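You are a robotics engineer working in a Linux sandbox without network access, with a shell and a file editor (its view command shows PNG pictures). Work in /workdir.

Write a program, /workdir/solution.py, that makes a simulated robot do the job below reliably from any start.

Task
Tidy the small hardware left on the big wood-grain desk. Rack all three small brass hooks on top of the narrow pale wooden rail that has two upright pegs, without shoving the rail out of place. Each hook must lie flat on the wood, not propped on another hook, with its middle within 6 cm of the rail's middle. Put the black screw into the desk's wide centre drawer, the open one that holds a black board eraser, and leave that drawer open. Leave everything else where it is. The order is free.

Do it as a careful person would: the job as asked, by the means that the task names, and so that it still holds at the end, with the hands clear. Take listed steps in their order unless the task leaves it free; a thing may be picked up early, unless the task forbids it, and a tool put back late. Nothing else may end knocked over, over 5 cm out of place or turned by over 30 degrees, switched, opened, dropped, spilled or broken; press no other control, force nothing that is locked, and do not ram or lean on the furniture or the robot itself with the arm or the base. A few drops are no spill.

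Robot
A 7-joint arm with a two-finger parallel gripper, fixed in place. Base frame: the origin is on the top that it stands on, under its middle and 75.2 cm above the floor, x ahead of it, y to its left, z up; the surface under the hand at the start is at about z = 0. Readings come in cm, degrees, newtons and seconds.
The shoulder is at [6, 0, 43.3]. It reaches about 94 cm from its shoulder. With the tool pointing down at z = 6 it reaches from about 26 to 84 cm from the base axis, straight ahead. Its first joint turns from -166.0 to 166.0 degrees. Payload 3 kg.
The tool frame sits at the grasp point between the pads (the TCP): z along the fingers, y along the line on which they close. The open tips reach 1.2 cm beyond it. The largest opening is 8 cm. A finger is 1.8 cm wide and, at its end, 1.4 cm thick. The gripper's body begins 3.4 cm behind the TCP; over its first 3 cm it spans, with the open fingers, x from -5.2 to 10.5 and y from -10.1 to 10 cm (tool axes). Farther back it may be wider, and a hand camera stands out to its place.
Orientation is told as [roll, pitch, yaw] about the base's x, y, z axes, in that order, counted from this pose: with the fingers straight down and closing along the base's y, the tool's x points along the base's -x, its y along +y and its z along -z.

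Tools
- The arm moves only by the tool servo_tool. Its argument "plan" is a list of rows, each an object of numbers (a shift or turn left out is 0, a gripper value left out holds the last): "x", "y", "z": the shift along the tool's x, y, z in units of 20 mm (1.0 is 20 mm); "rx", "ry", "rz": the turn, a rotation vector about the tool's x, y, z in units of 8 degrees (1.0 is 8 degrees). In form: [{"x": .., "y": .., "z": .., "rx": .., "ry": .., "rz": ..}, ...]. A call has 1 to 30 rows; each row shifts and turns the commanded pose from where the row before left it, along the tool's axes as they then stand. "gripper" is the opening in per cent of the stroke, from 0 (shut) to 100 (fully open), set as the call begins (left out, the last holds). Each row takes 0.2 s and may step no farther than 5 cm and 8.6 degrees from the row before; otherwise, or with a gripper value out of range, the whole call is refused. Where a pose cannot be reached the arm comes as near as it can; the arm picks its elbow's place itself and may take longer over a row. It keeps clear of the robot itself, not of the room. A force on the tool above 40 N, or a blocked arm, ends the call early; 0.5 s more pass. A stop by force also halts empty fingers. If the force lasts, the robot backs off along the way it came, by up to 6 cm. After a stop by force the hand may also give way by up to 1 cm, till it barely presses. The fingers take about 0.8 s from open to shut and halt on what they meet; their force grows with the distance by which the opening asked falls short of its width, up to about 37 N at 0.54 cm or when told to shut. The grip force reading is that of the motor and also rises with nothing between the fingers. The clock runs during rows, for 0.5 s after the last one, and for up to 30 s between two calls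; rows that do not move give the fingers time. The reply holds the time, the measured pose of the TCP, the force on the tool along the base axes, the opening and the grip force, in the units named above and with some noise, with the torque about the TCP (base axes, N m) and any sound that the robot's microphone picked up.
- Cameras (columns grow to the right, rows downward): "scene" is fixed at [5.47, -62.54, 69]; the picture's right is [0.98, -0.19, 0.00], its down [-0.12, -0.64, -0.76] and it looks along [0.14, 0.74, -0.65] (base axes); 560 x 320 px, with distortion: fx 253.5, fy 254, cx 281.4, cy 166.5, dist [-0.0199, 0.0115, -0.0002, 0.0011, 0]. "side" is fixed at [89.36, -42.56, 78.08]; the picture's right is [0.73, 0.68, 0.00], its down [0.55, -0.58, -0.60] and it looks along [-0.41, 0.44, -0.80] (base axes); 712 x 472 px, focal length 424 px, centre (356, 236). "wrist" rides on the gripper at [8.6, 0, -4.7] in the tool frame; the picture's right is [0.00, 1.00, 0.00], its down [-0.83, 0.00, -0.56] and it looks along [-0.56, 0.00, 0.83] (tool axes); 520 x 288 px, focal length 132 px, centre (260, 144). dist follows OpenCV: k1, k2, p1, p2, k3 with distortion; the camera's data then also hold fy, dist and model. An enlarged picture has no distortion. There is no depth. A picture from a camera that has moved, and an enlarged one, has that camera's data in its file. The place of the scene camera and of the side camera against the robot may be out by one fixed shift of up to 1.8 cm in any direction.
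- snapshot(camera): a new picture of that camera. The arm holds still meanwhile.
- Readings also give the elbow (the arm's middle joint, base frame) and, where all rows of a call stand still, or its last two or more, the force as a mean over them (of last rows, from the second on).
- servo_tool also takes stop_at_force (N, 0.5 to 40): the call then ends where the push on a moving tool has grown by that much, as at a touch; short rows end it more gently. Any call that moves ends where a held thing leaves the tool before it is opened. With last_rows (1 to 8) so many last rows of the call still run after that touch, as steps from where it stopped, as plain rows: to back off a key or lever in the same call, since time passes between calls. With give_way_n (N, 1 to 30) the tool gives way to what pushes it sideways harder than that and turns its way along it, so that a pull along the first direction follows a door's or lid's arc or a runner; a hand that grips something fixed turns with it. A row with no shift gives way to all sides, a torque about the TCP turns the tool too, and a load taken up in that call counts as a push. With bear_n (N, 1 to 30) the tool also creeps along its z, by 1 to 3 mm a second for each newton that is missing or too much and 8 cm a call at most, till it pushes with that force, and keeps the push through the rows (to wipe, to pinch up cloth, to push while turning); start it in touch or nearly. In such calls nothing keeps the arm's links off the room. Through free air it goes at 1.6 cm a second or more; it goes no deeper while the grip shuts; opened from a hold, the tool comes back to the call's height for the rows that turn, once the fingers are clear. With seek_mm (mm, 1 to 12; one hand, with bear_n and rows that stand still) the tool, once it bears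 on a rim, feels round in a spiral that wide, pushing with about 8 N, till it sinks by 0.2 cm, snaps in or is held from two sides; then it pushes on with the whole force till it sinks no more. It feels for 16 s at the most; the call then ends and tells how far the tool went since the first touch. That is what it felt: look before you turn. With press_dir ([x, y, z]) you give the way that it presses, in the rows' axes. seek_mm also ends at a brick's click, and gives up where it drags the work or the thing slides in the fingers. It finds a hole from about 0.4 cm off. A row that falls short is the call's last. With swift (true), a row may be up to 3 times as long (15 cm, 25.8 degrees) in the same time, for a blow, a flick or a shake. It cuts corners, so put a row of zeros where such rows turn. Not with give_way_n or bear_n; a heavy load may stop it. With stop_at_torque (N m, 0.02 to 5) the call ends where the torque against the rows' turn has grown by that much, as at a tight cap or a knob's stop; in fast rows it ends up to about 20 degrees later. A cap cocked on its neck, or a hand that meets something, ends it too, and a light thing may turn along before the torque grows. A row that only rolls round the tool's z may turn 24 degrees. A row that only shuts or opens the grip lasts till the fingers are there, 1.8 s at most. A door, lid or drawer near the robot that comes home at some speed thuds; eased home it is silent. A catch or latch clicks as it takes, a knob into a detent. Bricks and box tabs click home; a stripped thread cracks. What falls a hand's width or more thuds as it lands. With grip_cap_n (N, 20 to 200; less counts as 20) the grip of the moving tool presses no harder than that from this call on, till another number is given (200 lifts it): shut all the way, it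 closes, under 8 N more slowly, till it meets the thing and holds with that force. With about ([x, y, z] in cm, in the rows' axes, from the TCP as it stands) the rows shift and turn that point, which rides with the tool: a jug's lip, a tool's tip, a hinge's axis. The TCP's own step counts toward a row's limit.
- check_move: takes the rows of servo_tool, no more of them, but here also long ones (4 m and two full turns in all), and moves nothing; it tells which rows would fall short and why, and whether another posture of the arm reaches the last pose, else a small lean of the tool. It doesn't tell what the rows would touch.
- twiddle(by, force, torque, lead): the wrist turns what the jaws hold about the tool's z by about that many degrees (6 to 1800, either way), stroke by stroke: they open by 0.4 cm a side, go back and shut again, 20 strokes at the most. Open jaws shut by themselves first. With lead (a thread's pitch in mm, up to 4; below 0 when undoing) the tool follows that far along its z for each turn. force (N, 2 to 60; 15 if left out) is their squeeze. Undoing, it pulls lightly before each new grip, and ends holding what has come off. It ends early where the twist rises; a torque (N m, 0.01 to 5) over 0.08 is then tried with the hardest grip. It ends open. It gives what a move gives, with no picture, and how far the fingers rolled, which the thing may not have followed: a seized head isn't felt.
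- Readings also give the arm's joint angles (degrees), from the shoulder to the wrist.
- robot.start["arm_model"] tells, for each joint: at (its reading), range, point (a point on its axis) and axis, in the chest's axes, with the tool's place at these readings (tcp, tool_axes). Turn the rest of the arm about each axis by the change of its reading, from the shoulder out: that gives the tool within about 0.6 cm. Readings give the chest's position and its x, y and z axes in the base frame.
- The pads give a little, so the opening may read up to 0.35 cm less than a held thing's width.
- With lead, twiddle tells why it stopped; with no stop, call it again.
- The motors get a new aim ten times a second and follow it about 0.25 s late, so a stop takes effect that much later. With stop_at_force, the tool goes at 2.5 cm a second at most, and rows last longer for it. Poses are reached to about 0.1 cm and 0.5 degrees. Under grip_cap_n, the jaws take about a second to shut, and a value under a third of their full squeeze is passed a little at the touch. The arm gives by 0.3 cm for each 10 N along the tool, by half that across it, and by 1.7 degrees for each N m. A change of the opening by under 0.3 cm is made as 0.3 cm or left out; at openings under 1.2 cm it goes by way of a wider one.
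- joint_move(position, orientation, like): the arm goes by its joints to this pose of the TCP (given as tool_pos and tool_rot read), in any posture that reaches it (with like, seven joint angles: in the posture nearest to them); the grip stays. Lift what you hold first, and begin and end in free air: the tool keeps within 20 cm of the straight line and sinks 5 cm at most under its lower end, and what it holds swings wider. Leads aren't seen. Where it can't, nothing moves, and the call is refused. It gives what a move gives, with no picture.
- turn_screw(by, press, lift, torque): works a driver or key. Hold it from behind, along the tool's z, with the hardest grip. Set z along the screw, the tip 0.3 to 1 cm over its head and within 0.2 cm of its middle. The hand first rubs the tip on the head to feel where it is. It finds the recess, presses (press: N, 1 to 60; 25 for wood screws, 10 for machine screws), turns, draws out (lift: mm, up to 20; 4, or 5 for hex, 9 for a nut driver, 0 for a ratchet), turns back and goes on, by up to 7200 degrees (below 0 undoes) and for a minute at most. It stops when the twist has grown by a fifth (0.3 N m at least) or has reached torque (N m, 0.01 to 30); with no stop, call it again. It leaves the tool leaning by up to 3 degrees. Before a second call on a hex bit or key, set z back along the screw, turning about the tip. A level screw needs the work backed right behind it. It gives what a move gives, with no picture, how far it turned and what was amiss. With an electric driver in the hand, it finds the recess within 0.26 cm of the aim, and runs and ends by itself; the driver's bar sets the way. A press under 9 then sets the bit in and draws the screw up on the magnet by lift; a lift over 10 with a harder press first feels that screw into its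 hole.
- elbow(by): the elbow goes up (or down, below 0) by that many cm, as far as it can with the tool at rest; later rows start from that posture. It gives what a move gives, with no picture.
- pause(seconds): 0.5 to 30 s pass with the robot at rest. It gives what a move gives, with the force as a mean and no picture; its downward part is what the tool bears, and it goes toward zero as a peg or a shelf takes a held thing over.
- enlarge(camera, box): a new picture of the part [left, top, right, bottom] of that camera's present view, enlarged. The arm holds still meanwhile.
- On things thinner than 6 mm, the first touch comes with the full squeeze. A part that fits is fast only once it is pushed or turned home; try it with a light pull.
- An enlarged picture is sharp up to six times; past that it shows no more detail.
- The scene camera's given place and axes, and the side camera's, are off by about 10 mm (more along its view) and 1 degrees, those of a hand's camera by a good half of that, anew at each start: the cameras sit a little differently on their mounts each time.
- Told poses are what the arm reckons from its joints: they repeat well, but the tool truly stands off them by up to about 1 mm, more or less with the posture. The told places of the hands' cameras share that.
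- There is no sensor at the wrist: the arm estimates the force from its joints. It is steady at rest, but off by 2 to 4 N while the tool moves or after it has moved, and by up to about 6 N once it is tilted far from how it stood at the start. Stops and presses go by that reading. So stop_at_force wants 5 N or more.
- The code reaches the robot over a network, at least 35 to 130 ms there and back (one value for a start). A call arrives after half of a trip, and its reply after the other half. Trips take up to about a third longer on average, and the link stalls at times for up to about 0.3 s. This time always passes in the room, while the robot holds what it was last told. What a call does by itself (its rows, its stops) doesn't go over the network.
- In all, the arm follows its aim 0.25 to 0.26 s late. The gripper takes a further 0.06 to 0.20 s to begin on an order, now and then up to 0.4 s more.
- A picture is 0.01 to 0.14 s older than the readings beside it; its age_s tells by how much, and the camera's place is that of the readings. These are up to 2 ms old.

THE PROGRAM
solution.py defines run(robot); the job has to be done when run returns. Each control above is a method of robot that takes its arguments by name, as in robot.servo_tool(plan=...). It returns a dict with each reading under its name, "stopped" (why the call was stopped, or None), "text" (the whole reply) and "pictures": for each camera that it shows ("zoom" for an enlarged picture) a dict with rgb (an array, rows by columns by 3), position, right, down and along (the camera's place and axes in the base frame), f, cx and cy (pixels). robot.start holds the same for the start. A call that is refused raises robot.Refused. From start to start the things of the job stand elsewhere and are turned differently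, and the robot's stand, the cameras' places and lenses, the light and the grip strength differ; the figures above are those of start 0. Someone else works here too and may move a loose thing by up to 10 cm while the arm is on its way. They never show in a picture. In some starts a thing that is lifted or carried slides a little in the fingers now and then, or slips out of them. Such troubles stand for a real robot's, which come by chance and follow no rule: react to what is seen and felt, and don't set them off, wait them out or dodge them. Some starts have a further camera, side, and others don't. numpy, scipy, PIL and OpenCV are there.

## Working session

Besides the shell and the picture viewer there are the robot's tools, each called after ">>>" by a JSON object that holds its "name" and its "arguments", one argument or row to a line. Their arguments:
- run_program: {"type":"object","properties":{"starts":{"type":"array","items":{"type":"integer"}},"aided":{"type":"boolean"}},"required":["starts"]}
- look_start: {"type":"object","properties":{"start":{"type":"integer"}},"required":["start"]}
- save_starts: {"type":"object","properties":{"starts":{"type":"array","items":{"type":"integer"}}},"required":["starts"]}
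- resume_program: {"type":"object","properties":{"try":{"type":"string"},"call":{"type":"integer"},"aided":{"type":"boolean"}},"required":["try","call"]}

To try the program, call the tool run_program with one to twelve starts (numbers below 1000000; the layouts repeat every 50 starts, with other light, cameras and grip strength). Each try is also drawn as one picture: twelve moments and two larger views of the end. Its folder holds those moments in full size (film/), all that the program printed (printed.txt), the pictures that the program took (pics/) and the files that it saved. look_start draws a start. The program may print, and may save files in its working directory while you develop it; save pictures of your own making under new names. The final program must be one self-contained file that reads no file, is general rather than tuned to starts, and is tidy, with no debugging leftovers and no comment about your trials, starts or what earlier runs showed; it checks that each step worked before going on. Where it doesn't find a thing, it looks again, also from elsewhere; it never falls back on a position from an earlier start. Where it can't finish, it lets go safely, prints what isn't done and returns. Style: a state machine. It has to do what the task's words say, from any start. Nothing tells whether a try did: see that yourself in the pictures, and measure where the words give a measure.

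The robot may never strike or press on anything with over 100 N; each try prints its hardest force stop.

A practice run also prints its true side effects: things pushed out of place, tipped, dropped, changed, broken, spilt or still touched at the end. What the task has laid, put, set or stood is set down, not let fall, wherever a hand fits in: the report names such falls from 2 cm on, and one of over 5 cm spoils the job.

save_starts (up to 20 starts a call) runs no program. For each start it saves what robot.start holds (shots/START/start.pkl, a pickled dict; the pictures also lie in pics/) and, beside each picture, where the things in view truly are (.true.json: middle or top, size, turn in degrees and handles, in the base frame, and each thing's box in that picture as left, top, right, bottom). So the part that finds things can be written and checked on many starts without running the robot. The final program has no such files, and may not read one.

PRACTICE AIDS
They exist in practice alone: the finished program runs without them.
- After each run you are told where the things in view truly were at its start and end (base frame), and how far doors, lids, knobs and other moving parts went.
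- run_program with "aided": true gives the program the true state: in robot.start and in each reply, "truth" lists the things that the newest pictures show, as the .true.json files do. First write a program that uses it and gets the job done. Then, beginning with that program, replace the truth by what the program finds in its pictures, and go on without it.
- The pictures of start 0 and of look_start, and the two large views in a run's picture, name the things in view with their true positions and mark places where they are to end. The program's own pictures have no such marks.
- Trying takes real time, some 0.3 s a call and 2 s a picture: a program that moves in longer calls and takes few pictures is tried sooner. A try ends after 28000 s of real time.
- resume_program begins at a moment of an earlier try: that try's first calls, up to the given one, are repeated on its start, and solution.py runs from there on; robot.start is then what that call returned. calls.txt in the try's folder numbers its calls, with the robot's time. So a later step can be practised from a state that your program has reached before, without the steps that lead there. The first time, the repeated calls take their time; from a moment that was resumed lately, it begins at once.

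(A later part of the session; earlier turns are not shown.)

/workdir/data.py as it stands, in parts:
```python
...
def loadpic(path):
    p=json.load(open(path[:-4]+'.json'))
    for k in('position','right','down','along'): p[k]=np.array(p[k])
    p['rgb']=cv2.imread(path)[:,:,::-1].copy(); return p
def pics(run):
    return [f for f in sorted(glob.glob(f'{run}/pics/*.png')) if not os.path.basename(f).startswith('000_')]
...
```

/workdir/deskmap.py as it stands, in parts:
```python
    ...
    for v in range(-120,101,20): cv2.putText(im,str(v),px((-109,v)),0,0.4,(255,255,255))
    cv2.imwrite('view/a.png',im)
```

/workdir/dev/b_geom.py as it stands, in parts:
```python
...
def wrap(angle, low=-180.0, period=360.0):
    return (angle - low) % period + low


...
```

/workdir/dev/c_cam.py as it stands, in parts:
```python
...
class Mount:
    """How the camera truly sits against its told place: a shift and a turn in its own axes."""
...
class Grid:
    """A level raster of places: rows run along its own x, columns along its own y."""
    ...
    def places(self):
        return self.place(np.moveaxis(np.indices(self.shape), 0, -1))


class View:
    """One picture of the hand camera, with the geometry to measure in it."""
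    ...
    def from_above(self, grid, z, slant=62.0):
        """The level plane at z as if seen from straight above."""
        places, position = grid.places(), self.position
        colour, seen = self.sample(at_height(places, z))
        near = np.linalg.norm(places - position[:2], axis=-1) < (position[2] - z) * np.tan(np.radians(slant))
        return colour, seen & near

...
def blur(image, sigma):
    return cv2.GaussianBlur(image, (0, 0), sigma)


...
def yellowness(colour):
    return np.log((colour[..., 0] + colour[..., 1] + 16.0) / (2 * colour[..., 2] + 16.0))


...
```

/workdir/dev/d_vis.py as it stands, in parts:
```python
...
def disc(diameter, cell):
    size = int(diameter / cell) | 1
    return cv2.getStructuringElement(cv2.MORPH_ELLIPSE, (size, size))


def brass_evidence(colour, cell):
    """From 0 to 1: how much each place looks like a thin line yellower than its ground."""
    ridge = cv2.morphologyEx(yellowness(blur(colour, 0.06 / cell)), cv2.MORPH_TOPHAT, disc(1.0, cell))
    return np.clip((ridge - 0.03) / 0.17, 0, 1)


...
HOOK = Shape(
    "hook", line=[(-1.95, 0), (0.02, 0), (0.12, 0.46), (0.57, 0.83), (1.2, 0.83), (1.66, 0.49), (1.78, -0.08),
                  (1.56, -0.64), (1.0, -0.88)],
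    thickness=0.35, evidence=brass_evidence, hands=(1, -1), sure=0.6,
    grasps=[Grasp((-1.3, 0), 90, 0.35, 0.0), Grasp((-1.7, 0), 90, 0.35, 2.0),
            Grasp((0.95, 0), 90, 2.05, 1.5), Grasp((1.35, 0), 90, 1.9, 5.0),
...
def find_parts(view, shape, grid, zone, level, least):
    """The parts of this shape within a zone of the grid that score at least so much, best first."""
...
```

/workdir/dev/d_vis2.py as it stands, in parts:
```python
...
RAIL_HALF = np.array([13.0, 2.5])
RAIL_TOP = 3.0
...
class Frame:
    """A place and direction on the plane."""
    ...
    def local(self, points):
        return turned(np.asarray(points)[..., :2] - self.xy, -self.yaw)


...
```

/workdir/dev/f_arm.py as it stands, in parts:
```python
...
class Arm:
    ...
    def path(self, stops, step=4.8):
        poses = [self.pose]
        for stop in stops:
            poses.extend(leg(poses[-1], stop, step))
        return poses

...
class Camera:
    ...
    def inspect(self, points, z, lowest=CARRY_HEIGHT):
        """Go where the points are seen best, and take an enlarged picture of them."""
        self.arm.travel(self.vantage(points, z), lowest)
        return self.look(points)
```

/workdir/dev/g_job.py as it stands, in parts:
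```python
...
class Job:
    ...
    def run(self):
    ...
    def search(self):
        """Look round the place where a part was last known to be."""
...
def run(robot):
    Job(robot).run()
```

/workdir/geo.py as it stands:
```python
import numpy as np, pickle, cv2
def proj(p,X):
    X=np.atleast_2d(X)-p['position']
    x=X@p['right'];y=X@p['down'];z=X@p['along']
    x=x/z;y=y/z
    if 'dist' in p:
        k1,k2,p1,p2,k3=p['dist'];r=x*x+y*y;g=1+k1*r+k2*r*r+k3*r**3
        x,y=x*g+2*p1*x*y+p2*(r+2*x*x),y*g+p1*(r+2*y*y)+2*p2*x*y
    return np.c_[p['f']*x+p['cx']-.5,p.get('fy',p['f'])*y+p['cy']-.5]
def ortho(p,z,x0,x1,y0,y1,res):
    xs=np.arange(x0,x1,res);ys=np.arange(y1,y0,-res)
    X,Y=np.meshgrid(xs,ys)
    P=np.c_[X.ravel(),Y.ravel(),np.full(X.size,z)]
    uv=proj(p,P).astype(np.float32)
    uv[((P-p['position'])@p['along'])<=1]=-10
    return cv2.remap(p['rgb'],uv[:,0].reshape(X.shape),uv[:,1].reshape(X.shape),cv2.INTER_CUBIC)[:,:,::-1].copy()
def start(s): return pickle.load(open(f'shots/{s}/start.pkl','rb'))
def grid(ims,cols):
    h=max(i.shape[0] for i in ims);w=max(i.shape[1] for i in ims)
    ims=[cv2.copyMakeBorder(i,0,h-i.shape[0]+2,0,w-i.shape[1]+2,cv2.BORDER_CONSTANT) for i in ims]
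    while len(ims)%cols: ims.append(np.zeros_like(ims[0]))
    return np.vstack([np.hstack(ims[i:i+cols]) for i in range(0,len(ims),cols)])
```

```bash
cd /workdir; cat dev/d_vis.py dev/d_vis2.py
```

```text
# ---------------------------------------------------------------------------- the small parts

def disc(diameter, cell):
    size = int(diameter / cell) | 1
    return cv2.getStructuringElement(cv2.MORPH_ELLIPSE, (size, size))


def brass_evidence(colour, cell):
    """From 0 to 1: how much each place looks like a thin line yellower than its ground."""
    ridge = cv2.morphologyEx(yellowness(blur(colour, 0.06 / cell)), cv2.MORPH_TOPHAT, disc(1.0, cell))
    return np.clip((ridge - 0.03) / 0.17, 0, 1)


def black_evidence(colour, cell):
    """From 0 to 1: how much each place looks like a thin black line."""
    colour = blur(colour, 0.06 / cell)
    ridge = cv2.morphologyEx(brightness(colour), cv2.MORPH_BLACKHAT, disc(1.5, cell))
    return np.clip((ridge - 0.35) / 0.55, 0, 1) * (yellowness(colour) > -0.45)


@dataclass
class Grasp:
    point: tuple    # between the pads, in the part's frame
    closing: float  # the direction in which they close
    width: float
    cost: float


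class Shape:
    """A part that lies flat, as a wire of some thickness along a line in its own frame."""

    def __init__(self, name, line, thickness, evidence, hands, sure, grasps):
        self.name, self.thickness, self.evidence = name, thickness, evidence
        self.hands, self.sure, self.grasps = hands, sure, grasps
        line = np.array(line, float)
        run = np.concatenate([[0], np.cumsum(np.linalg.norm(np.diff(line, axis=0), axis=1))])
        steps = np.linspace(0, run[-1], 36)
        self.wire = np.column_stack([np.interp(steps, run, line[:, k]) for k in (0, 1)])
        around = Grid((0, 0), 3.6, 0.12).places().reshape(-1, 2)
        gap = distances(around, self.wire).min(axis=1) - thickness / 2
        self.flanks = around[(gap > 0.25) & (gap < 0.5)]

    def template(self, cell, yaw, hand):
        grid = Grid((0, 0), 3.6, cell)
        weights = np.zeros(grid.shape, np.float32)
        for points, sign in ((self.wire, 1.0), (self.flanks, -1.0)):
            index = np.round(grid.index(turned(points * (1, hand), yaw))).astype(int)
            np.add.at(weights, tuple(index.T), sign / len(points))
        return weights


HOOK = Shape(
    "hook", line=[(-1.95, 0), (0.02, 0), (0.12, 0.46), (0.57, 0.83), (1.2, 0.83), (1.66, 0.49), (1.78, -0.08),
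                  (1.56, -0.64), (1.0, -0.88)],
    thickness=0.35, evidence=brass_evidence, hands=(1, -1), sure=0.6,
    grasps=[Grasp((-1.3, 0), 90, 0.35, 0.0), Grasp((-1.7, 0), 90, 0.35, 2.0),
            Grasp((0.95, 0), 90, 2.05, 1.5), Grasp((1.35, 0), 90, 1.9, 5.0),
            Grasp((0.9, 0), 75, 2.05, 3.0), Grasp((0.9, 0), 105, 2.05, 2.0), Grasp((0.9, 0), 120, 2.05, 2.5),
            Grasp((-0.05, 0), 0, 4.0, 4.0)])
SCREW = Shape(
    "screw", line=[(-2.3, 0), (2.3, 0)], thickness=0.6, evidence=black_evidence, hands=(1,), sure=0.8,
    grasps=[Grasp((0, 0), 90, 0.6, 0.0), Grasp((-1.0, 0), 90, 0.6, 1.5), Grasp((1.0, 0), 90, 0.6, 1.5),
            Grasp((-1.6, 0), 90, 0.6, 3.5), Grasp((1.6, 0), 90, 0.6, 3.5), Grasp((0, 0), 0, 5.05, 4.0)])


@dataclass(eq=False)
class Part:
    shape: Shape
    xy: np.ndarray
    yaw: float
    hand: int       # -1 for a part lying on its other side
    level: float    # the height of what it lies on
    score: float = 1.0

    def place(self, points):
        return self.xy + turned(np.asarray(points, float) * (1, self.hand), self.yaw)

    @property
    def wire(self):
        return self.place(self.shape.wire)


def find_parts(view, shape, grid, zone, level, least):
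    """The parts of this shape within a zone of the grid that score at least so much, best first."""
    colour, seen = view.from_above(grid, level + shape.thickness / 2)
    evidence = (shape.evidence(colour, grid.cell) * (seen & zone)).astype(np.float32)
    smooth = blur(evidence, 0.16 / grid.cell)
    trials = list(itertools.product(np.arange(0, 360 if len(shape.hands) > 1 else 180, 7.5), shape.hands))
    best, which = np.full(grid.shape, -1, np.float32), np.zeros(grid.shape, int)
    for k, (yaw, hand) in enumerate(trials):
        score = cv2.filter2D(smooth, -1, shape.template(grid.cell, yaw, hand), borderType=cv2.BORDER_CONSTANT)
        which[score > best] = k
        best = np.maximum(best, score)

    def match(image, xy, yaw, hand):
        wire, flanks = (ndimage.map_coordinates(image, grid.index(xy + turned(points * (1, hand), yaw)).T, order=1)
                        for points in (shape.wire, shape.flanks))
        return wire.mean() - flanks.mean()

    parts = []
    peaks = np.argwhere((best == ndimage.maximum_filter(best, int(1.5 / grid.cell))) & (best > 0.6 * least))
    for index in sorted(peaks, key=lambda p: -best[tuple(p)])[:12]:
        yaw, hand = trials[which[tuple(index)]]
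        start = np.array([*grid.place(index), yaw + grid.angle])
        fit = optimize.minimize(lambda q: -match(smooth, q[:2], q[2], hand), start, method="Nelder-Mead",
                                options=dict(initial_simplex=start + np.vstack([np.zeros(3), np.diag([0.1, 0.1, 3])]),
                                             xatol=0.02, fatol=1e-3))
        part = Part(shape, fit.x[:2], fit.x[2], hand, level, match(evidence, fit.x[:2], fit.x[2], hand))
        if part.score >= least:
            parts.append(part)
    return distinct(parts)


def distinct(parts):
    """The parts, best first, less those that mostly lie on the wire of a better one."""
    kept = []
    for part in sorted(parts, key=lambda p: -p.score):
        if not kept or (distances(part.wire, np.vstack([p.wire for p in kept])).min(axis=1) < 0.4).mean() < 0.35:
            kept.append(part)
    return kept


def find_clutter(view, part, zone_of):
    """Points on the tops of whatever else lies near the part, told from the surface by colour."""
    grid = Grid(part.xy, 6.0, 0.1)
    colour, seen = view.from_above(grid, part.level + 0.5)
    seen &= zone_of(grid.places())
    if not seen.any():
        return np.zeros((0, 3))
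    tint = yellowness(blur(colour, 1.0))
    odd = (seen & (tint < np.median(tint[seen]) - 0.24)).astype(np.uint8)
    points = grid.places()[::3, ::3][cv2.morphologyEx(odd, cv2.MORPH_OPEN, disc(0.5, grid.cell))[::3, ::3] > 0]
    return at_height(points[distances(points, part.wire).min(axis=1) > 0.9], part.level + 1.0)


# ---------------------------------------------------------------------------- the rail, the desk and its drawer

RAIL_HALF = np.array([13.0, 2.5])
RAIL_TOP = 3.0
PEG_SPACING, PEG_RADIUS, PEG_TOP = 8.0, 0.42, 5.3
DESK_DEPTH, DESK_HALF = 75.0, 83.0
DRAWER_HALF, DRAWER_FLOOR, DRAWER_RIM = 29.0, -8.7, -3.6
ERASER_TOP = -5.7


@dataclass
class Frame:
    """A place and direction on the plane."""
    xy: np.ndarray
    yaw: float

    def place(self, local):
        return self.xy + turned(local, self.yaw)

    def local(self, points):
        return turned(np.asarray(points)[..., :2] - self.xy, -self.yaw)


@dataclass
class Block:
    """An upright box that the hand must keep off."""
    frame: Frame
    half: np.ndarray
    top: float
    bottom: float = -99.0

    def distance(self, points):
        side = np.abs(self.frame.local(points)) - self.half
        rise = np.maximum(points[..., 2] - self.top, self.bottom - points[..., 2])
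        gaps = np.concatenate([side, rise[..., None]], axis=-1)
        return np.linalg.norm(np.maximum(gaps, 0), axis=-1) + np.minimum(gaps.max(axis=-1), 0)


@dataclass
class Drawer:
    edge: Frame     # the middle of the desk's front edge; x points out along the drawer
    length: float   # from that edge to the drawer's front
    eraser: Block


def on_desk(edge, points, margin=0.0):
    x, y = np.moveaxis(edge.local(points), -1, 0)
    return (x < -margin) & (x > margin - DESK_DEPTH) & (np.abs(y) < DESK_HALF - margin)


def mosaic(views, grid, z):
    """The median colour that the views see at each place of the grid, and where any sees it."""
    colours, seen = map(np.array, zip(*(view.from_above(grid, z) for view in views)))
    colours[~seen] = 999.0
    colours.sort(axis=0)
    count = seen.sum(axis=0)[None, ..., None]
    middle = [np.take_along_axis(colours, np.maximum(k, 0), 0)[0] for k in ((count - 1) // 2, count // 2)]
    return (middle[0] + middle[1]) / 2 * seen.any(axis=0)[..., None], seen.any(axis=0)


def box_weights(cell, yaw, boxes):
    """A filter that sums the means over boxes, each given as (weight, x range, y range) in a turned frame."""
    reach = max(np.hypot(np.abs(xs).max(), np.abs(ys).max()) for _, xs, ys in boxes)
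    x, y = np.moveaxis(Grid((0, 0), reach, cell, -yaw).places(), -1, 0)
    insides = [(w, (x >= xs[0]) & (x <= xs[1]) & (y >= ys[0]) & (y <= ys[1])) for w, xs, ys in boxes]
    return sum(w * inside / inside.sum() for w, inside in insides).astype(np.float32)


def box_scores(grid, yaws, layers):
    """The best score over the yaws at each place, and that yaw; layers are (image, boxes)."""
    best, best_yaw = np.full(grid.shape, -9.0), np.zeros(grid.shape)
    for yaw in yaws:
        score = sum(cv2.filter2D(image.astype(np.float32), -1, box_weights(grid.cell, yaw - grid.angle, boxes),
                                 borderType=cv2.BORDER_CONSTANT) for image, boxes in layers)
        best_yaw[score > best] = yaw
        best = np.maximum(best, score)
    return best, best_yaw


def woods(colour, seen):
    """Where the colour is that of the desk's top, and where that of a drawer's inside."""
    light, yellow, red = (tint(colour) for tint in (brightness, yellowness, redness))
    plain = seen & (yellow > 0.1) & (yellow < 0.55) & (light > 4.6)
    if not plain.any():
        return plain, plain
    light, yellow, red = (tint - np.median(tint[plain]) for tint in (light, yellow, red))
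    return (seen & (np.abs(yellow) < 0.2) & (light > -0.5),
            seen & (yellow > 0.3) & (yellow < 0.85) & (red < 0.33) & (light > -0.3))


def rough_edge(views):
    """The place on the desk's edge with a wide patch of drawer wood before it, or None."""
    grid = Grid((25.0, 0.0), (100.0, 110.0), 1.0)
    top, inside = woods(*mosaic(views, grid, 0.0))
    best, yaw = box_scores(grid, np.arange(0, 360, 3.0), [
        (top, [(1.0, (-20, -1), (-45, 45)), (-0.5, (1, 6), (-45, 45))]),
        (inside, [(1.0, (1, 13), (-29, 29)), (-0.3, (2, 14), (31, 38)), (-0.3, (2, 14), (-38, -31))])])
    index = np.unravel_index(best.argmax(), best.shape)
    note('edge score %.2f' % best[index])  # DEV
    return Frame(grid.place(index), yaw[index]) if best[index] > 1.0 else None


def fit_edge(view, rough):
    """The desk's front edge near a rough guess, from the step between the two woods; None if there is none."""
    grid = Grid(rough.xy, (6.0, 24.0), 0.15, rough.yaw)
    colour, seen = view.from_above(grid, 0.0)
    step = np.gradient(blur(yellowness(colour), 2.0), axis=0) * cv2.erode(seen.astype(np.uint8), disc(1.5, grid.cell))
    columns = np.flatnonzero(step.max(axis=0) > 0.03)
    if len(columns) < 0.3 * grid.shape[1]:
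        return None
    x, y = ((np.column_stack([step.argmax(axis=0)[columns], columns]) - grid.middle) * grid.cell).T
    fit = optimize.least_squares(lambda q: q[0] + q[1] * y - x, [np.median(x), 0.0], loss="cauchy", f_scale=0.3)
    return Frame(rough.place([fit.x[0], 0.0]), rough.yaw - np.degrees(np.arctan(fit.x[1])))


def fit_drawer_front(view, edge):
    """How far out, and how far along the desk's edge, the middle of the wide drawer's front stands."""
    grid = Grid(edge.place([18.0, 0.0]), (18.0, 70.0), 0.25, edge.yaw)
    colour, seen = view.from_above(grid, DRAWER_RIM, slant=68.0)
    grey = np.clip((0.7 - yellowness(colour)) / 0.2, 0, 1) * (brightness(colour) > 4.3) * seen
    half, panel = DRAWER_HALF + 2.0, (0.0, 1.5)
    best, _ = box_scores(grid, [edge.yaw], [
        (grey, [(1.0, panel, (-half, half)), (-0.5, (1.9, 3.5), (-half, half)), (-0.5, (-9, -6), (-half, half)),
                (-0.1, panel, (half, half + 4)), (-0.1, panel, (-half - 4, -half))])])
    index = np.unravel_index(best.argmax(), best.shape)
    note('front score %.2f' % best[index])  # DEV
    return edge.local(grid.place(index)) if best[index] > 0.35 else None


def find_eraser(view, edge, length):
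    grid = Grid(edge.place([length / 2, 0.0]), (length / 2, DRAWER_HALF), 0.2, edge.yaw)
    colour, seen = view.from_above(grid, ERASER_TOP)
    beyond_desk = edge.local(view.on_plane(view.pixels(at_height(grid.places(), ERASER_TOP)), 0.0))[..., 0] > 0.4
    grey = seen & beyond_desk & (yellowness(colour) < 0.38)
    black = grey & (brightness(colour) < np.median(brightness(colour)[seen]) - 0.1)
    black = cv2.morphologyEx(black.astype(np.uint8), cv2.MORPH_CLOSE, disc(2.0, grid.cell))
    black = cv2.morphologyEx(black, cv2.MORPH_OPEN, disc(2.6, grid.cell))
    for outline in cv2.findContours(black, cv2.RETR_EXTERNAL, cv2.CHAIN_APPROX_NONE)[0]:
        middle, size, angle = cv2.minAreaRect(grid.place(outline[:, 0, ::-1]).astype(np.float32))
        if 9 < max(size) < 17 and 3 < min(size) < 9:
            return Block(Frame(np.array(middle), angle), np.array(size) / 2 + 0.4, ERASER_TOP)
    return None


def find_drawer(view, rough):
    """The drawer with the eraser, measured in a view from above the desk's edge; None if it isn't seen."""
    edge = fit_edge(view, rough)
    front = fit_drawer_front(view, edge) if edge else None
    if front is None:
        return None
    edge = Frame(edge.place([0.0, front[1]]), edge.yaw)
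    edge = fit_edge(view, edge) or edge
    eraser = find_eraser(view, edge, front[0])
    return Drawer(edge, front[0], eraser) if eraser else None


def paleness(colour):
    return brightness(colour) + np.minimum(yellowness(colour), 0.6) - 1.5 * redness(colour)


def rough_rail(views, grid, edge):
    """The likeliest place of the rail within the grid, or None."""
    colour, seen = mosaic(views, grid, RAIL_TOP)
    pale = np.where(seen, paleness(blur(colour, 0.3 / grid.cell)), 0.0)
    strip = cv2.morphologyEx(cv2.morphologyEx(pale, cv2.MORPH_CLOSE, disc(2.0, grid.cell)),
                             cv2.MORPH_TOPHAT, disc(9.0, grid.cell))
    length, width = RAIL_HALF
    best, yaw = box_scores(grid, np.arange(0, 180, 3.0), [(np.clip((strip - 0.08) / 0.16, 0, 1), [
        (1.0, (-length, length), (-width, width)),
        (-0.4, (-length, length), (width + 0.5, width + 3)), (-0.4, (-length, length), (-width - 3, -width - 0.5)),
        (-0.1, (length + 0.5, length + 4), (-width, width)), (-0.1, (-length - 4, -length - 0.5), (-width, width))])])
    best *= on_desk(edge, grid.places())
    index = np.unravel_index(best.argmax(), best.shape)
    note('rail score %.2f' % best[index])  # DEV
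    return Frame(grid.place(index), yaw[index]) if best[index] > 0.35 else None


def fit_rail(view, rough):
    """The rail's top, fitted to its edges near a rough guess; None if the edges aren't there."""
    grid = Grid(rough.xy, RAIL_HALF + 4.0, 0.08, rough.yaw)
    colour, seen = view.from_above(grid, RAIL_TOP)
    seen = cv2.erode(seen.astype(np.float32), disc(1.0, grid.cell))
    along, across = np.linspace(-12, 12, 49), np.linspace(-2, 2, 9)
    sides = [(np.column_stack([along, np.full(49, s * RAIL_HALF[1])]), np.array([0, s])) for s in (-1, 1)]
    sides += [(np.column_stack([np.full(9, s * RAIL_HALF[0]), across]), np.array([s, 0])) for s in (-1, 1)]

    def steps(q, image, gap):
        def at(source, local):
            return ndimage.map_coordinates(source, grid.index(Frame(q[:2], q[2]).place(local)).T, order=1)
        return np.array([np.mean(at(seen, line) * np.tanh((at(image, line - gap * out) - at(image, line + gap * out))
                                                          / 0.4)) for line, out in sides])

    best = np.array([*rough.xy, rough.yaw])
    for gap in (0.8, 0.35, 0.15):
        image = blur(paleness(colour) + 0.5 * brightness(colour), gap / grid.cell)
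        best = optimize.minimize(lambda q: -steps(q, image, gap) @ [1, 1, 0.5, 0.5], best, method="Nelder-Mead",
                                 options=dict(initial_simplex=best + np.vstack([np.zeros(3), gap * np.diag([1, 1, 4])]),
                                              xatol=0.01, fatol=1e-4)).x
    found = steps(best, image, 0.3)
    note('steps', found)  # DEV
    return Frame(best[:2], best[2]) if found[:2].min() > 0.35 and found[2:].max() > 0.3 else None
```

```bash
cd /workdir; for s in 0 1 17 30; do echo == $s; grep -n "limit\|ERROR\|SLIP\|refused\|TEXT\|thud" runs/006_start$s/log.txt | cut -c1-600; done; grep -n "====" runs/006_start17/log.txt | tr '\n' ' '; grep -n "^parts" runs/006_start17/log.txt
```

```text
== 0
== 1
114:   TEXT ition: [-0.0, -0.01, 43.3]
116:heard: thud
118:SLIPPED [ 43.05  52.47   8.38 119.57   3.83  -1.28]
== 17
93:   t73.3 [  25.02    5.38    1.37 -152.22   -8.94   -4.49] w2.44 F [-0.5 -0.5 -1.3] q [  22   44   -4  168   -4  -22 -186] {'stop_at_force': 5} stopped in row 7: the force on the tool passed its limit at 40 N (the readings are from after the stop); the commanded pose is now the measured one 
== 30
259:   t178.2 [ 89.72 -11.13   1.49 165.93  33.97  -8.42] w3.71 F [1.8 0.  1.5] q [  -7   99   -3   29   -6   18 -166] {'stop_at_force': 5} stopped in row 8: the force on the tool passed its limit at 40 N (the readings are from after the stop); the commanded pose is now the measured one 
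1:==== FIND_DRAWER clock 0 21:==== SURVEY clock 17 69:==== CHOOSE clock 48 70:==== LOCATE clock 48 87:==== PICK clock 64 99:==== STOW clock 77 117:==== CHECK_DRAWER clock 99 124:==== CHOOSE clock 100 125:==== LOCATE clock 100 136:==== PICK clock 105 148:==== RACK clock 118 173:==== CHECK_RAIL clock 131 185:==== CHOOSE clock 132 186:==== LOCATE clock 132 196:==== PICK clock 137 208:==== RACK clock 150 233:==== CHECK_RAIL clock 165 245:==== CHOOSE clock 166 246:==== LOCATE clock 166 261:==== PICK clock 174 273:==== RACK clock 188 298:==== CHECK_RAIL clock 209 310:==== CHOOSE clock 211 311:==== SURVEY clock 211 354:==== CHECK_DRAWER clock 241 364:==== CHOOSE clock 258 365:==== CHECK_RAIL clock 258 378:==== CHOOSE clock 262 68:parts [('screw', ([25.54,  5.77]), 28, 0.0, 1.0), ('hook', ([78.34, -0.1 ]), 98, 0.0, 0.85), ('hook', ([42.63, -8.53]), 357, 0.0, 0.82), ('hook', ([26.33, 12.72]), 317, 0.0, 0.77), ('screw', ([78.33,  5.52]), 3, 0.0, 0.57)]
353:parts [('screw', ([54.83, 28.19]), 89, -8.7, 1.0), ('hook', ([58.94, -1.65]), 348, 3.0, 0.89), ('hook', ([58.23, -5.05]), 348, 3.0, 0.84), ('hook', ([57.57, -8.33]), 347, 3.0, 0.78), ('hook', ([-28.16, -24.47]), 108, 0.0, 0.44)]
```

View /workdir/runs/006_start17/film.png

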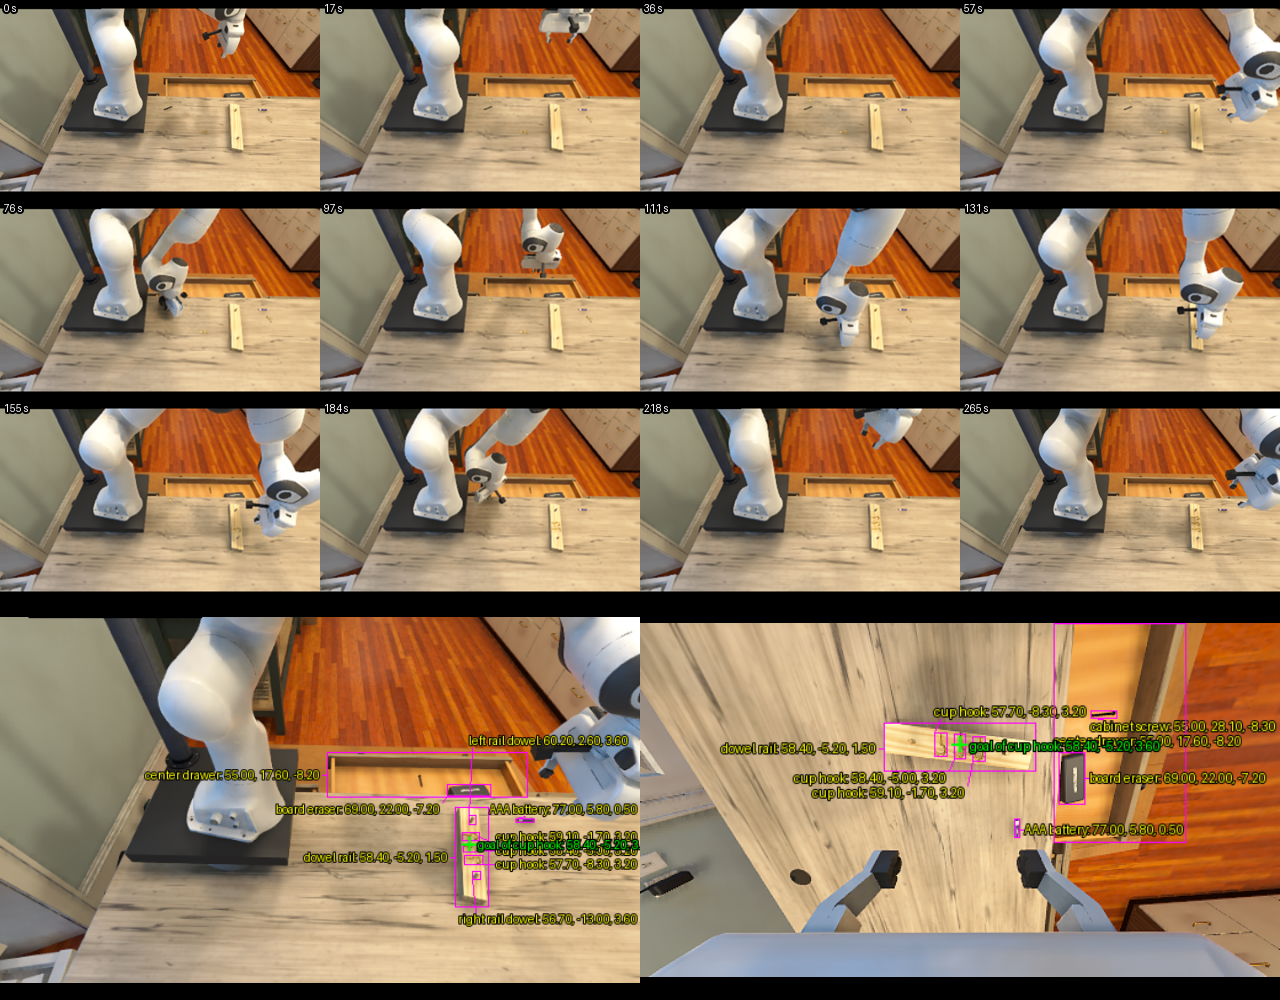

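```bash
cd /workdir; sed -n 245,312p runs/006_start17/log.txt | cut -c1-200; grep -h "^touch" runs/006_start*/log.txt
```

```text
==== CHOOSE clock 166
==== LOCATE clock 166
ranked cost 0.8 = 0.6 + 0.2
go [ 65.47  -5.82  18.    -5.4  -14.93   1.41]
   t168.9 [ 65.44  -5.75  18.07  -5.4  -14.73   1.39] w7.96 F [-0.9  0.1  0. ] q [ -4  36  -1 104   1  55   0]   
   t172.3 [ 34.81  20.02  18.01 136.2   -3.54   3.53] w7.96 F [0.7 1.  0.1] q [  21    3   15  164   16   15 -116] {'joint_move': ([  35.,    3.,    0.,  164.,    0.,   14., -102.])}  
go [ 31.22  17.5    8.82 496.47  -3.63   3.44]
   t173.7 [ 31.18  17.46   8.81 136.7   -3.64   3.57] w7.96 F [-0.2 -0.8 -0.2] q [  17   25   18  165   18   -8 -122]   
  [pic 24]
found hook 0.0 [(([26.34, 12.61]), 316, 1, 0.99)]
found screw 0.0 []
found hook -8.7 []
found screw -8.7 []
ranked cost 1.1 = 1.1 + 0.0
check [ 25.41  13.52   1.39 495.74  -7.16   6.98] d 26.2 spin 101 every row is in reach
clutter 0 hold (Grasp(point=(-1.3, 0), closing=90, width=0.35, cost=0.0), 180, 10, 2.15, ([ 25.41,  13.52,   1.39, 495.74,  -7.16,   6.98]))
==== PICK clock 174
go [ 30.66  17.18   8.81 495.74  -7.16   6.98]
   t176.1 [ 30.74  17.16   8.82 135.83  -7.45   6.83] w2.18 F [0.7 0.6 0.8] q [   4   26   26  165   15   -5 -123] {'gripper': 26.875}  
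   t180.5 [ 25.38  13.54   2.   135.89  -6.97   6.89] w2.18 F [1.9 0.5 0.2] q [   4   47   21  166   14  -27 -130] {'stop_at_force': 10}  
go [ 25.41  13.52   2.09 495.74  -7.16   6.98]
   t181.5 [ 25.42  13.52   2.18 135.39  -6.84   6.88] w2.18 F [ 1.5  0.  -0.5] q [   3   46   21  166   14  -27 -129]   
   t183.6 [ 25.42  13.48   1.38 135.83  -7.45   6.83] w2.18 F [0.4 0.4 0.2] q [   4   48   20  165   14  -27 -130] {'stop_at_force': 5} stopped in row 8: the force on the tool changed by as much as wa
touch True [ 0.01 -0.04 -0.01] early 0.00
   t184.9 [ 25.42  13.48   1.38 135.83  -7.45   6.83] w0.27 F [0.2 0.6 0. ] q [   4   48   20  165   14  -27 -130] {'gripper': 0}  
   t185.9 [ 25.42  13.48   1.38 135.83  -7.45   6.83] w0.27 F [ 0.3  0.5 -0.1] q [   4   48   20  165   14  -27 -130]   
go [ 30.18  16.79   8.28 135.83  -7.45   6.83]
   t187.7 [ 30.16  16.79   8.3  135.8   -7.46   7.25] w0.27 F [-1.  -0.5 -0.9] q [   3   27   26  166   15   -7 -124]   
==== RACK clock 188
ranked cost 2.5 = 2.5 + 0.0
go [ 65.15  -7.1    8.78 -15.66 -14.44   4.05]
   t193.3 [ 65.18  -7.1    8.82 -15.59 -14.19   3.86] w0.27 F [-0.7  1.8  0.2] q [ 17  51 -26  99  30  52 -10]   
  [pic 25]
steps [0.83 0.91 0.83 0.5 ]
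rail Frame(xy=([58.32, -5.16]), yaw=(77.36034982939793))
found hook 0.0 []
found screw 0.0 []
found hook 3.0 [(([58.27, -5.01]), 348, 1, 0.76), (([58.17, -9.38]), 430, -1, 0.7)]
found screw 3.0 []
ranked cost 1.7 = 1.5 + 0.2
check [ 57.82  -1.42   4.39 527.36  -9.76   2.19] d 49.7 spin 169 every row is in reach
slot (([3.53, 0.  ]), (-90.0), 10, ([ 57.82,  -1.42,   4.39, 527.36,  -9.76,   2.19]))
go [ 57.82  -1.42   8.28 527.36  -9.76   2.19]
   t200.4 [ 57.84  -1.41   8.32 167.51 -10.08   2.13] w0.27 F [0.8 1.4 0.4] q [ -10   38    8  122   -6   31 -166]   
   t202.3 [ 57.79  -1.41   5.09 167.5   -9.57   2.12] w0.27 F [ 0.4  1.  -0.4] q [  -9   42    6  120   -6   27 -166] {'stop_at_force': 10}  
go [ 57.82  -1.42   5.09 527.36  -9.76   2.19]
   t203.3 [ 57.87  -1.41   5.06 166.91 -10.05   2.24] w0.27 F [-0.1  0.2 -0.9] q [  -9   43    6  120   -6   28 -166]   
   t205.2 [ 57.79  -1.4    4.41 167.5   -9.57   2.12] w0.27 F [ 0.4  1.2 -1.1] q [  -9   44    6  120   -6   27 -166] {'stop_at_force': 5} stopped in row 7: the force on the tool changed by as much as
touch True [-0.03  0.02  0.02] early 0.00
   t206.4 [ 57.79  -1.4    4.41 167.5   -9.57   2.12] w1.27 F [ 0.6  1.1 -1.5] q [  -9   44    6  120   -6   27 -166] {'gripper': 16.25}  
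go [ 57.79  -1.4    8.05 167.5   -9.57   2.12]
   t207.8 [ 57.75  -1.41   8.03 167.5   -9.57   2.12] w1.27 F [-0.6  0.5  0.3] q [ -10   38    7  122   -6   30 -166]   
   t209.3 [ 57.75  -1.4    8.02 167.5   -9.67   2.14] w8.00 F [-0.6  0.4  0.3] q [ -10   38    7  122   -6   30 -166] {'gripper': 100.0}  
==== CHECK_RAIL clock 209
ranked cost 2.1 = 2.1 + 0.0
go [ 51.93  -2.09   8.55 154.37  13.52  -6.49]
   t210.9 [ 51.98  -2.12   8.58 154.43  13.8   -6.39] w8.00 F [-0.8 -0.3  0.5] q [  15   35  -16  146   -8  -14 -144]   
  [pic 26]
steps [0.86 0.97 0.79 0.67]
rail Frame(xy=([58.38, -5.22]), yaw=(77.35488060283674))
found hook 0.0 []
found screw 0.0 []
found hook 3.0 [(([58.37, -5.16]), 350, 1, 0.64)]
found screw 3.0 []
on rail [(([0.06, 0.02]), -87, True)]
==== CHOOSE clock 211
==== SURVEY clock 211
go [ 51.98  -2.12  18.   154.43  13.8   -6.39]
touch True [ 0.   -0.02  0.  ] early 0.00
touch True [-0.02  0.02  0.45] early 0.24
touch True [-0.01 -0.03 -0.01] early 0.00
touch True [ 0.04 -0.01  0.01] early 0.00
touch True [-0.05 -0.02  0.  ] early 0.00
touch True [ 0.03 -0.01  0.01] early 0.00
touch True [0.04 0.03 0.  ] early 0.00
touch True [ 0.08 -0.02  0.01] early 0.00
touch True [ 0.09 -0.03  0.02] early 0.00
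touch True [0.01 0.05 0.02] early 0.00
touch True [-0.04 -0.    0.21] early 0.24
touch True [-0.04  0.02  0.  ] early 0.00
touch True [-0.04 -0.03 -0.02] early 0.00
touch True [ 0.01 -0.05  0.01] early 0.00
touch True [-0.01  0.01 -0.02] early 0.00
touch True [-0.01  0.02  0.01] early 0.00
touch True [-0.06  0.04 -0.03] early 0.00
touch True [ 0.03 -0.02 -0.02] early 0.00
touch True [ 0.04 -0.06  0.3 ] early 0.00
touch True [-0.02  0.   -0.01] early 0.00
touch True [-0.02  0.02  0.  ] early 0.00
touch True [ 0.02 -0.01  0.  ] early 0.00
touch True [-0.01  0.07 -0.02] early 0.00
touch True [ 0.01 -0.04 -0.01] early 0.00
touch True [-0.03  0.02  0.02] early 0.00
touch True [ 0.11 -0.01 -0.02] early 0.00
touch True [-0.03  0.07  0.01] early 0.00
touch True [-0.01 -0.04 -0.06] early 0.00
touch True [-0.02  0.    0.  ] early 0.00
touch True [ 0.05 -0.01 -0.06] early 0.00
touch True [-0.06 -0.01 -0.03] early 0.00
touch True [ 0.    0.09 -0.05] early 0.00
touch True [ 0.02 -0.02 -0.05] early 0.00
```

```bash
cd /workdir; ls runs/006_start17/pics | head -80 | tr '\n' ' '; cat lib.py; cat data.py
```

```text
000_scene.json 000_scene.png 000_side.json 000_side.png 000_wrist.json 000_wrist.png 002_wrist.json 002_wrist.png 005_wrist.json 005_wrist.png 007_wrist.json 007_wrist.png 010_wrist.json 010_wrist.png 014_wrist.json 014_wrist.png 017_zoom.json 017_zoom.png 021_zoom.json 021_zoom.png 024_zoom.json 024_zoom.png 028_zoom.json 028_zoom.png 031_zoom.json 031_zoom.png 035_zoom.json 035_zoom.png 037_wrist.json 037_wrist.png 040_wrist.json 040_wrist.png 043_zoom.json 043_zoom.png 049_zoom.json 049_zoom.png 065_wrist.json 065_wrist.png 076_zoom.json 076_zoom.png 080_zoom.json 080_zoom.png 092_zoom.json 092_zoom.png 104_zoom.json 104_zoom.png 106_zoom.json 106_zoom.png 118_zoom.json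 118_zoom.png 130_zoom.json 130_zoom.png 135_zoom.json 135_zoom.png 147_zoom.json 147_zoom.png 158_zoom.json 158_zoom.png 163_zoom.json 163_zoom.png 166_zoom.json 166_zoom.png 169_zoom.json 169_zoom.png 172_zoom.json 172_zoom.png 176_zoom.json 176_zoom.png 179_zoom.json 179_zoom.png 182_zoom.json 182_zoom.png 184_zoom.json 184_zoom.png 189_zoom.json 189_zoom.png 192_zoom.json 192_zoom.png import glob
exec(''.join(open(f).read() for f in sorted(glob.glob('/workdir/dev/[a-gz]_*.py'))))
from data import *
from geo import grid as montage
np.set_printoptions(precision=2,suppress=True,linewidth=200)
import json,glob,cv2,numpy as np,os
def loadpic(path):
    p=json.load(open(path[:-4]+'.json'))
    for k in('position','right','down','along'): p[k]=np.array(p[k])
    p['rgb']=cv2.imread(path)[:,:,::-1].copy(); return p
def pics(run):
    return [f for f in sorted(glob.glob(f'{run}/pics/*.png')) if not os.path.basename(f).startswith('000_')]
def load(run):
    tags=json.load(open(f'{run}/tags.json'))
    return [(t[0],loadpic(f)) for t,f in zip(tags,pics(run))]
def truth(s):
    return json.load(open(f'/workdir/shots/{s%50}/all.json'))
RUNS={int(r.split('start')[1]):r for r in glob.glob('/workdir/runs/005_*')}
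```

```bash
cd /workdir; cat > u1.py <<'E'
from lib import *
import inspect, geo
print(inspect.getsource(geo.grid))
P=pics('runs/006_start17')
ims=[]
for n in (25,26):
    p=loadpic(P[n-1]); print(P[n-1], p['rgb'].shape, p['f'])
    m=Mount(); m.error=np.array([0.14,0.01,-1.44,-0.02,-0.27,0.34])
    v=View(p,m)
    g=Grid((58.35,-5.2),(5.5,4.5)[::-1] if 0 else (4.5,9.0),0.03,77.4-90)
    c,seen=v.from_above(g,3.17)
    e=brass_evidence(c,g.cell)
    ims+= [c.astype(np.uint8), np.repeat((e*255).astype(np.uint8)[...,None],3,2)]
im=np.vstack([np.hstack(ims[:2]),np.hstack(ims[2:])])
cv2.imwrite('view/a.png',im[:,:,::-1])
E
python u1.py
```

```text
def grid(ims,cols):
    h=max(i.shape[0] for i in ims);w=max(i.shape[1] for i in ims)
    ims=[cv2.copyMakeBorder(i,0,h-i.shape[0]+2,0,w-i.shape[1]+2,cv2.BORDER_CONSTANT) for i in ims]
    while len(ims)%cols: ims.append(np.zeros_like(ims[0]))
    return np.vstack([np.hstack(ims[i:i+cols]) for i in range(0,len(ims),cols)])

runs/006_start17/pics/147_zoom.png (288, 520, 3) 210.9
runs/006_start17/pics/158_zoom.png (288, 520, 3) 214.8
```

View /workdir/view/a.png

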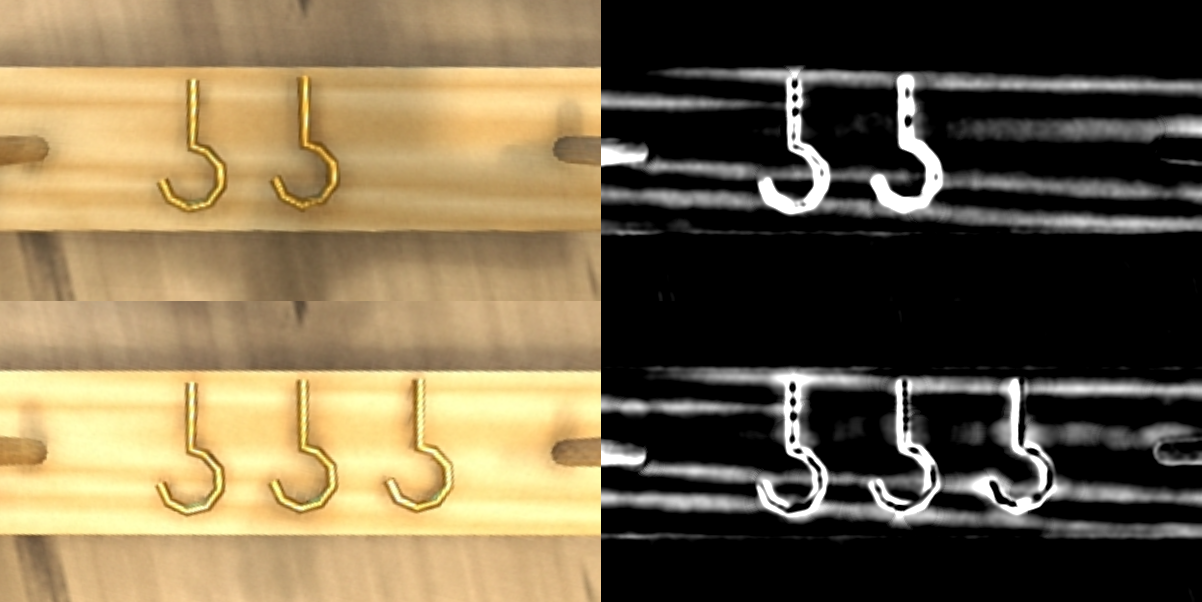

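```bash
cd /workdir; cat > rails.py <<'E'
from lib import *
import re
def nums(s): return [float(x) for x in re.findall(r'-?\d+\.?\d*(?:e-?\d+)?',s)]
def rail_views(run):
    """(view, rail, slots so far) for each rail picture of a run"""
    L=open(run+'/log.txt').read().split('\n'); P=pics(run); m=Mount(); out=[]; slots=[]; pend=None; w=8; hold=False; state=''
    for l in L:
        if l.startswith('===='): state=l.split()[1]
        if l.startswith('mount'): m.error=np.array(nums(l)[:6])
        if l.startswith('   t'): w=float(re.search(r' w(-?[\d.]+)',l).group(1))
        if l.startswith('  [pic'): n=int(nums(l)[0])
        if l.startswith('slot') and 'None' not in l: pend=nums(l)[:3]
        if l.startswith('touch True') and state=='RACK' and pend: slots=slots+[pend]; pend=None
        if l.startswith('rail Frame'):
            x,y,yaw=nums(l)
            out.append((View(loadpic(P[n-1]),m,w,w<5),Frame(np.array([x,y]),yaw),slots,f'{run[5:]}:{n}'))
    return out
E
cat > u2.py <<'E'
from rails import *
import sys
def ev0(colour,cell):
    ridge = cv2.morphologyEx(yellowness(blur(colour, 0.06 / cell)), cv2.MORPH_TOPHAT, disc(1.0, cell))
    return np.clip((ridge - 0.03) / 0.17, 0, 1)
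def ev1(colour,cell):
    y=cv2.morphologyEx(yellowness(blur(colour, 0.04 / cell)), cv2.MORPH_CLOSE, disc(0.35, cell))
    ground=np.maximum(cv2.morphologyEx(y, cv2.MORPH_OPEN, disc(1.0, cell)), cv2.morphologyEx(y, cv2.MORPH_OPEN, np.ones((int(4.5/cell)|1,1),np.uint8)))
    return np.clip((y-ground - 0.03) / 0.17, 0, 1)
def ev2(colour,cell):
    y=cv2.morphologyEx(yellowness(blur(colour, 0.06 / cell)), cv2.MORPH_CLOSE, disc(0.35, cell))
    ground=np.maximum(cv2.morphologyEx(y, cv2.MORPH_OPEN, disc(1.0, cell)), cv2.morphologyEx(y, cv2.MORPH_OPEN, np.ones((int(4.5/cell)|1,1),np.uint8)))
    return np.clip((y-ground - 0.03) / 0.17, 0, 1)
V=[v for r in sorted(glob.glob('runs/0*_start*')) if os.path.exists(r+'/log.txt') and int(r[5:8])>=6 for v in rail_views(r)]
for ev in (ev0,ev1,ev2):
    HOOK.evidence=ev; T=[];F=[]
    for v,rail,slots,tag in V:
        g=Grid(rail.xy,RAIL_HALF+2,0.07,rail.yaw); zone=(np.abs(rail.local(g.places()))<RAIL_HALF+1.2).all(-1)
        ps=find_parts(v,HOOK,g,zone,RAIL_TOP,0.25); used=set()
        for s in slots:
            c=[p for p in ps if np.linalg.norm(rail.local(p.xy)-s[:2])<0.6 and abs(wrap(p.yaw-rail.yaw-s[2]))<20]
            T.append((round(float(c[0].score),2) if c else 0,tag)); used|=set(c)
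        F+=[(round(float(p.score),2),tag) for p in ps if p not in used]
    print(ev.__name__,len(T),'true',sorted(T)[:8],'\n   false',sorted(F)[::-1][:6])
E
python u2.py
```

```text
ev0 44 true [(0, '006_start0:25'), (0, '006_start0:25'), (0, '006_start17:25'), (0, '006_start17:26'), (0.6, '006_start17:26'), (0.65, '006_start17:26'), (0.66, '006_start30:25'), (0.69, '006_start30:20')] 
   false [(0.7, '006_start17:25'), (0.61, '006_start0:25'), (0.56, '006_start17:26'), (0.55, '006_start0:21'), (0.52, '006_start0:16'), (0.49, '006_start17:26')]
ev1 44 true [(0.62, '006_start0:25'), (0.73, '006_start30:25'), (0.81, '006_start0:25'), (0.84, '006_start30:23'), (0.84, '006_start30:25'), (0.85, '006_start17:26'), (0.85, '006_start17:26'), (0.85, '006_start30:26')] 
   false [(0.41, '006_start0:25'), (0.38, '006_start17:26'), (0.37, '006_start0:21'), (0.36, '006_start17:25'), (0.34, '006_start30:26'), (0.34, '006_start17:36')]
ev2 44 true [(0.47, '006_start0:25'), (0.66, '006_start0:25'), (0.69, '006_start30:25'), (0.75, '006_start17:26'), (0.76, '006_start17:26'), (0.76, '006_start30:23'), (0.77, '006_start30:26'), (0.78, '006_start17:26')] 
   false [(0.41, '006_start0:25'), (0.36, '006_start0:21'), (0.35, '006_start17:26'), (0.35, '006_start17:25'), (0.34, '006_start17:36'), (0.33, '006_start30:26')]
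```

```bash
cd /workdir; cat > u3.py <<'E'
from rails import *
import sys
exec(open('u2.py').read().split('V=[')[0].split('import sys')[1])
want=sys.argv[1:]
ims=[]
for r in sorted({w.split(':')[0] for w in want}):
  for v,rail,slots,tag in rail_views('runs/'+r):
    if tag in want:
        g=Grid(rail.xy,(8,3.6),0.04,rail.yaw)
        c,seen=v.from_above(g,3.17)
        ims+=[c.astype(np.uint8).transpose(1,0,2)]+[np.repeat((e(c,g.cell)*seen*255).astype(np.uint8).T[...,None],3,2) for e in (ev1,)]+[np.repeat(np.clip((yellowness(c).T-np.median(yellowness(c)[100:300,50:130]))*300+128,0,255).astype(np.uint8)[...,None],3,2)]
cv2.imwrite('view/a.png',montage(ims,3)[:,:,::-1])
E
python u3.py 006_start0:25 006_start30:25 006_start17:26 006_start0:21
```

```text
(no output)
```

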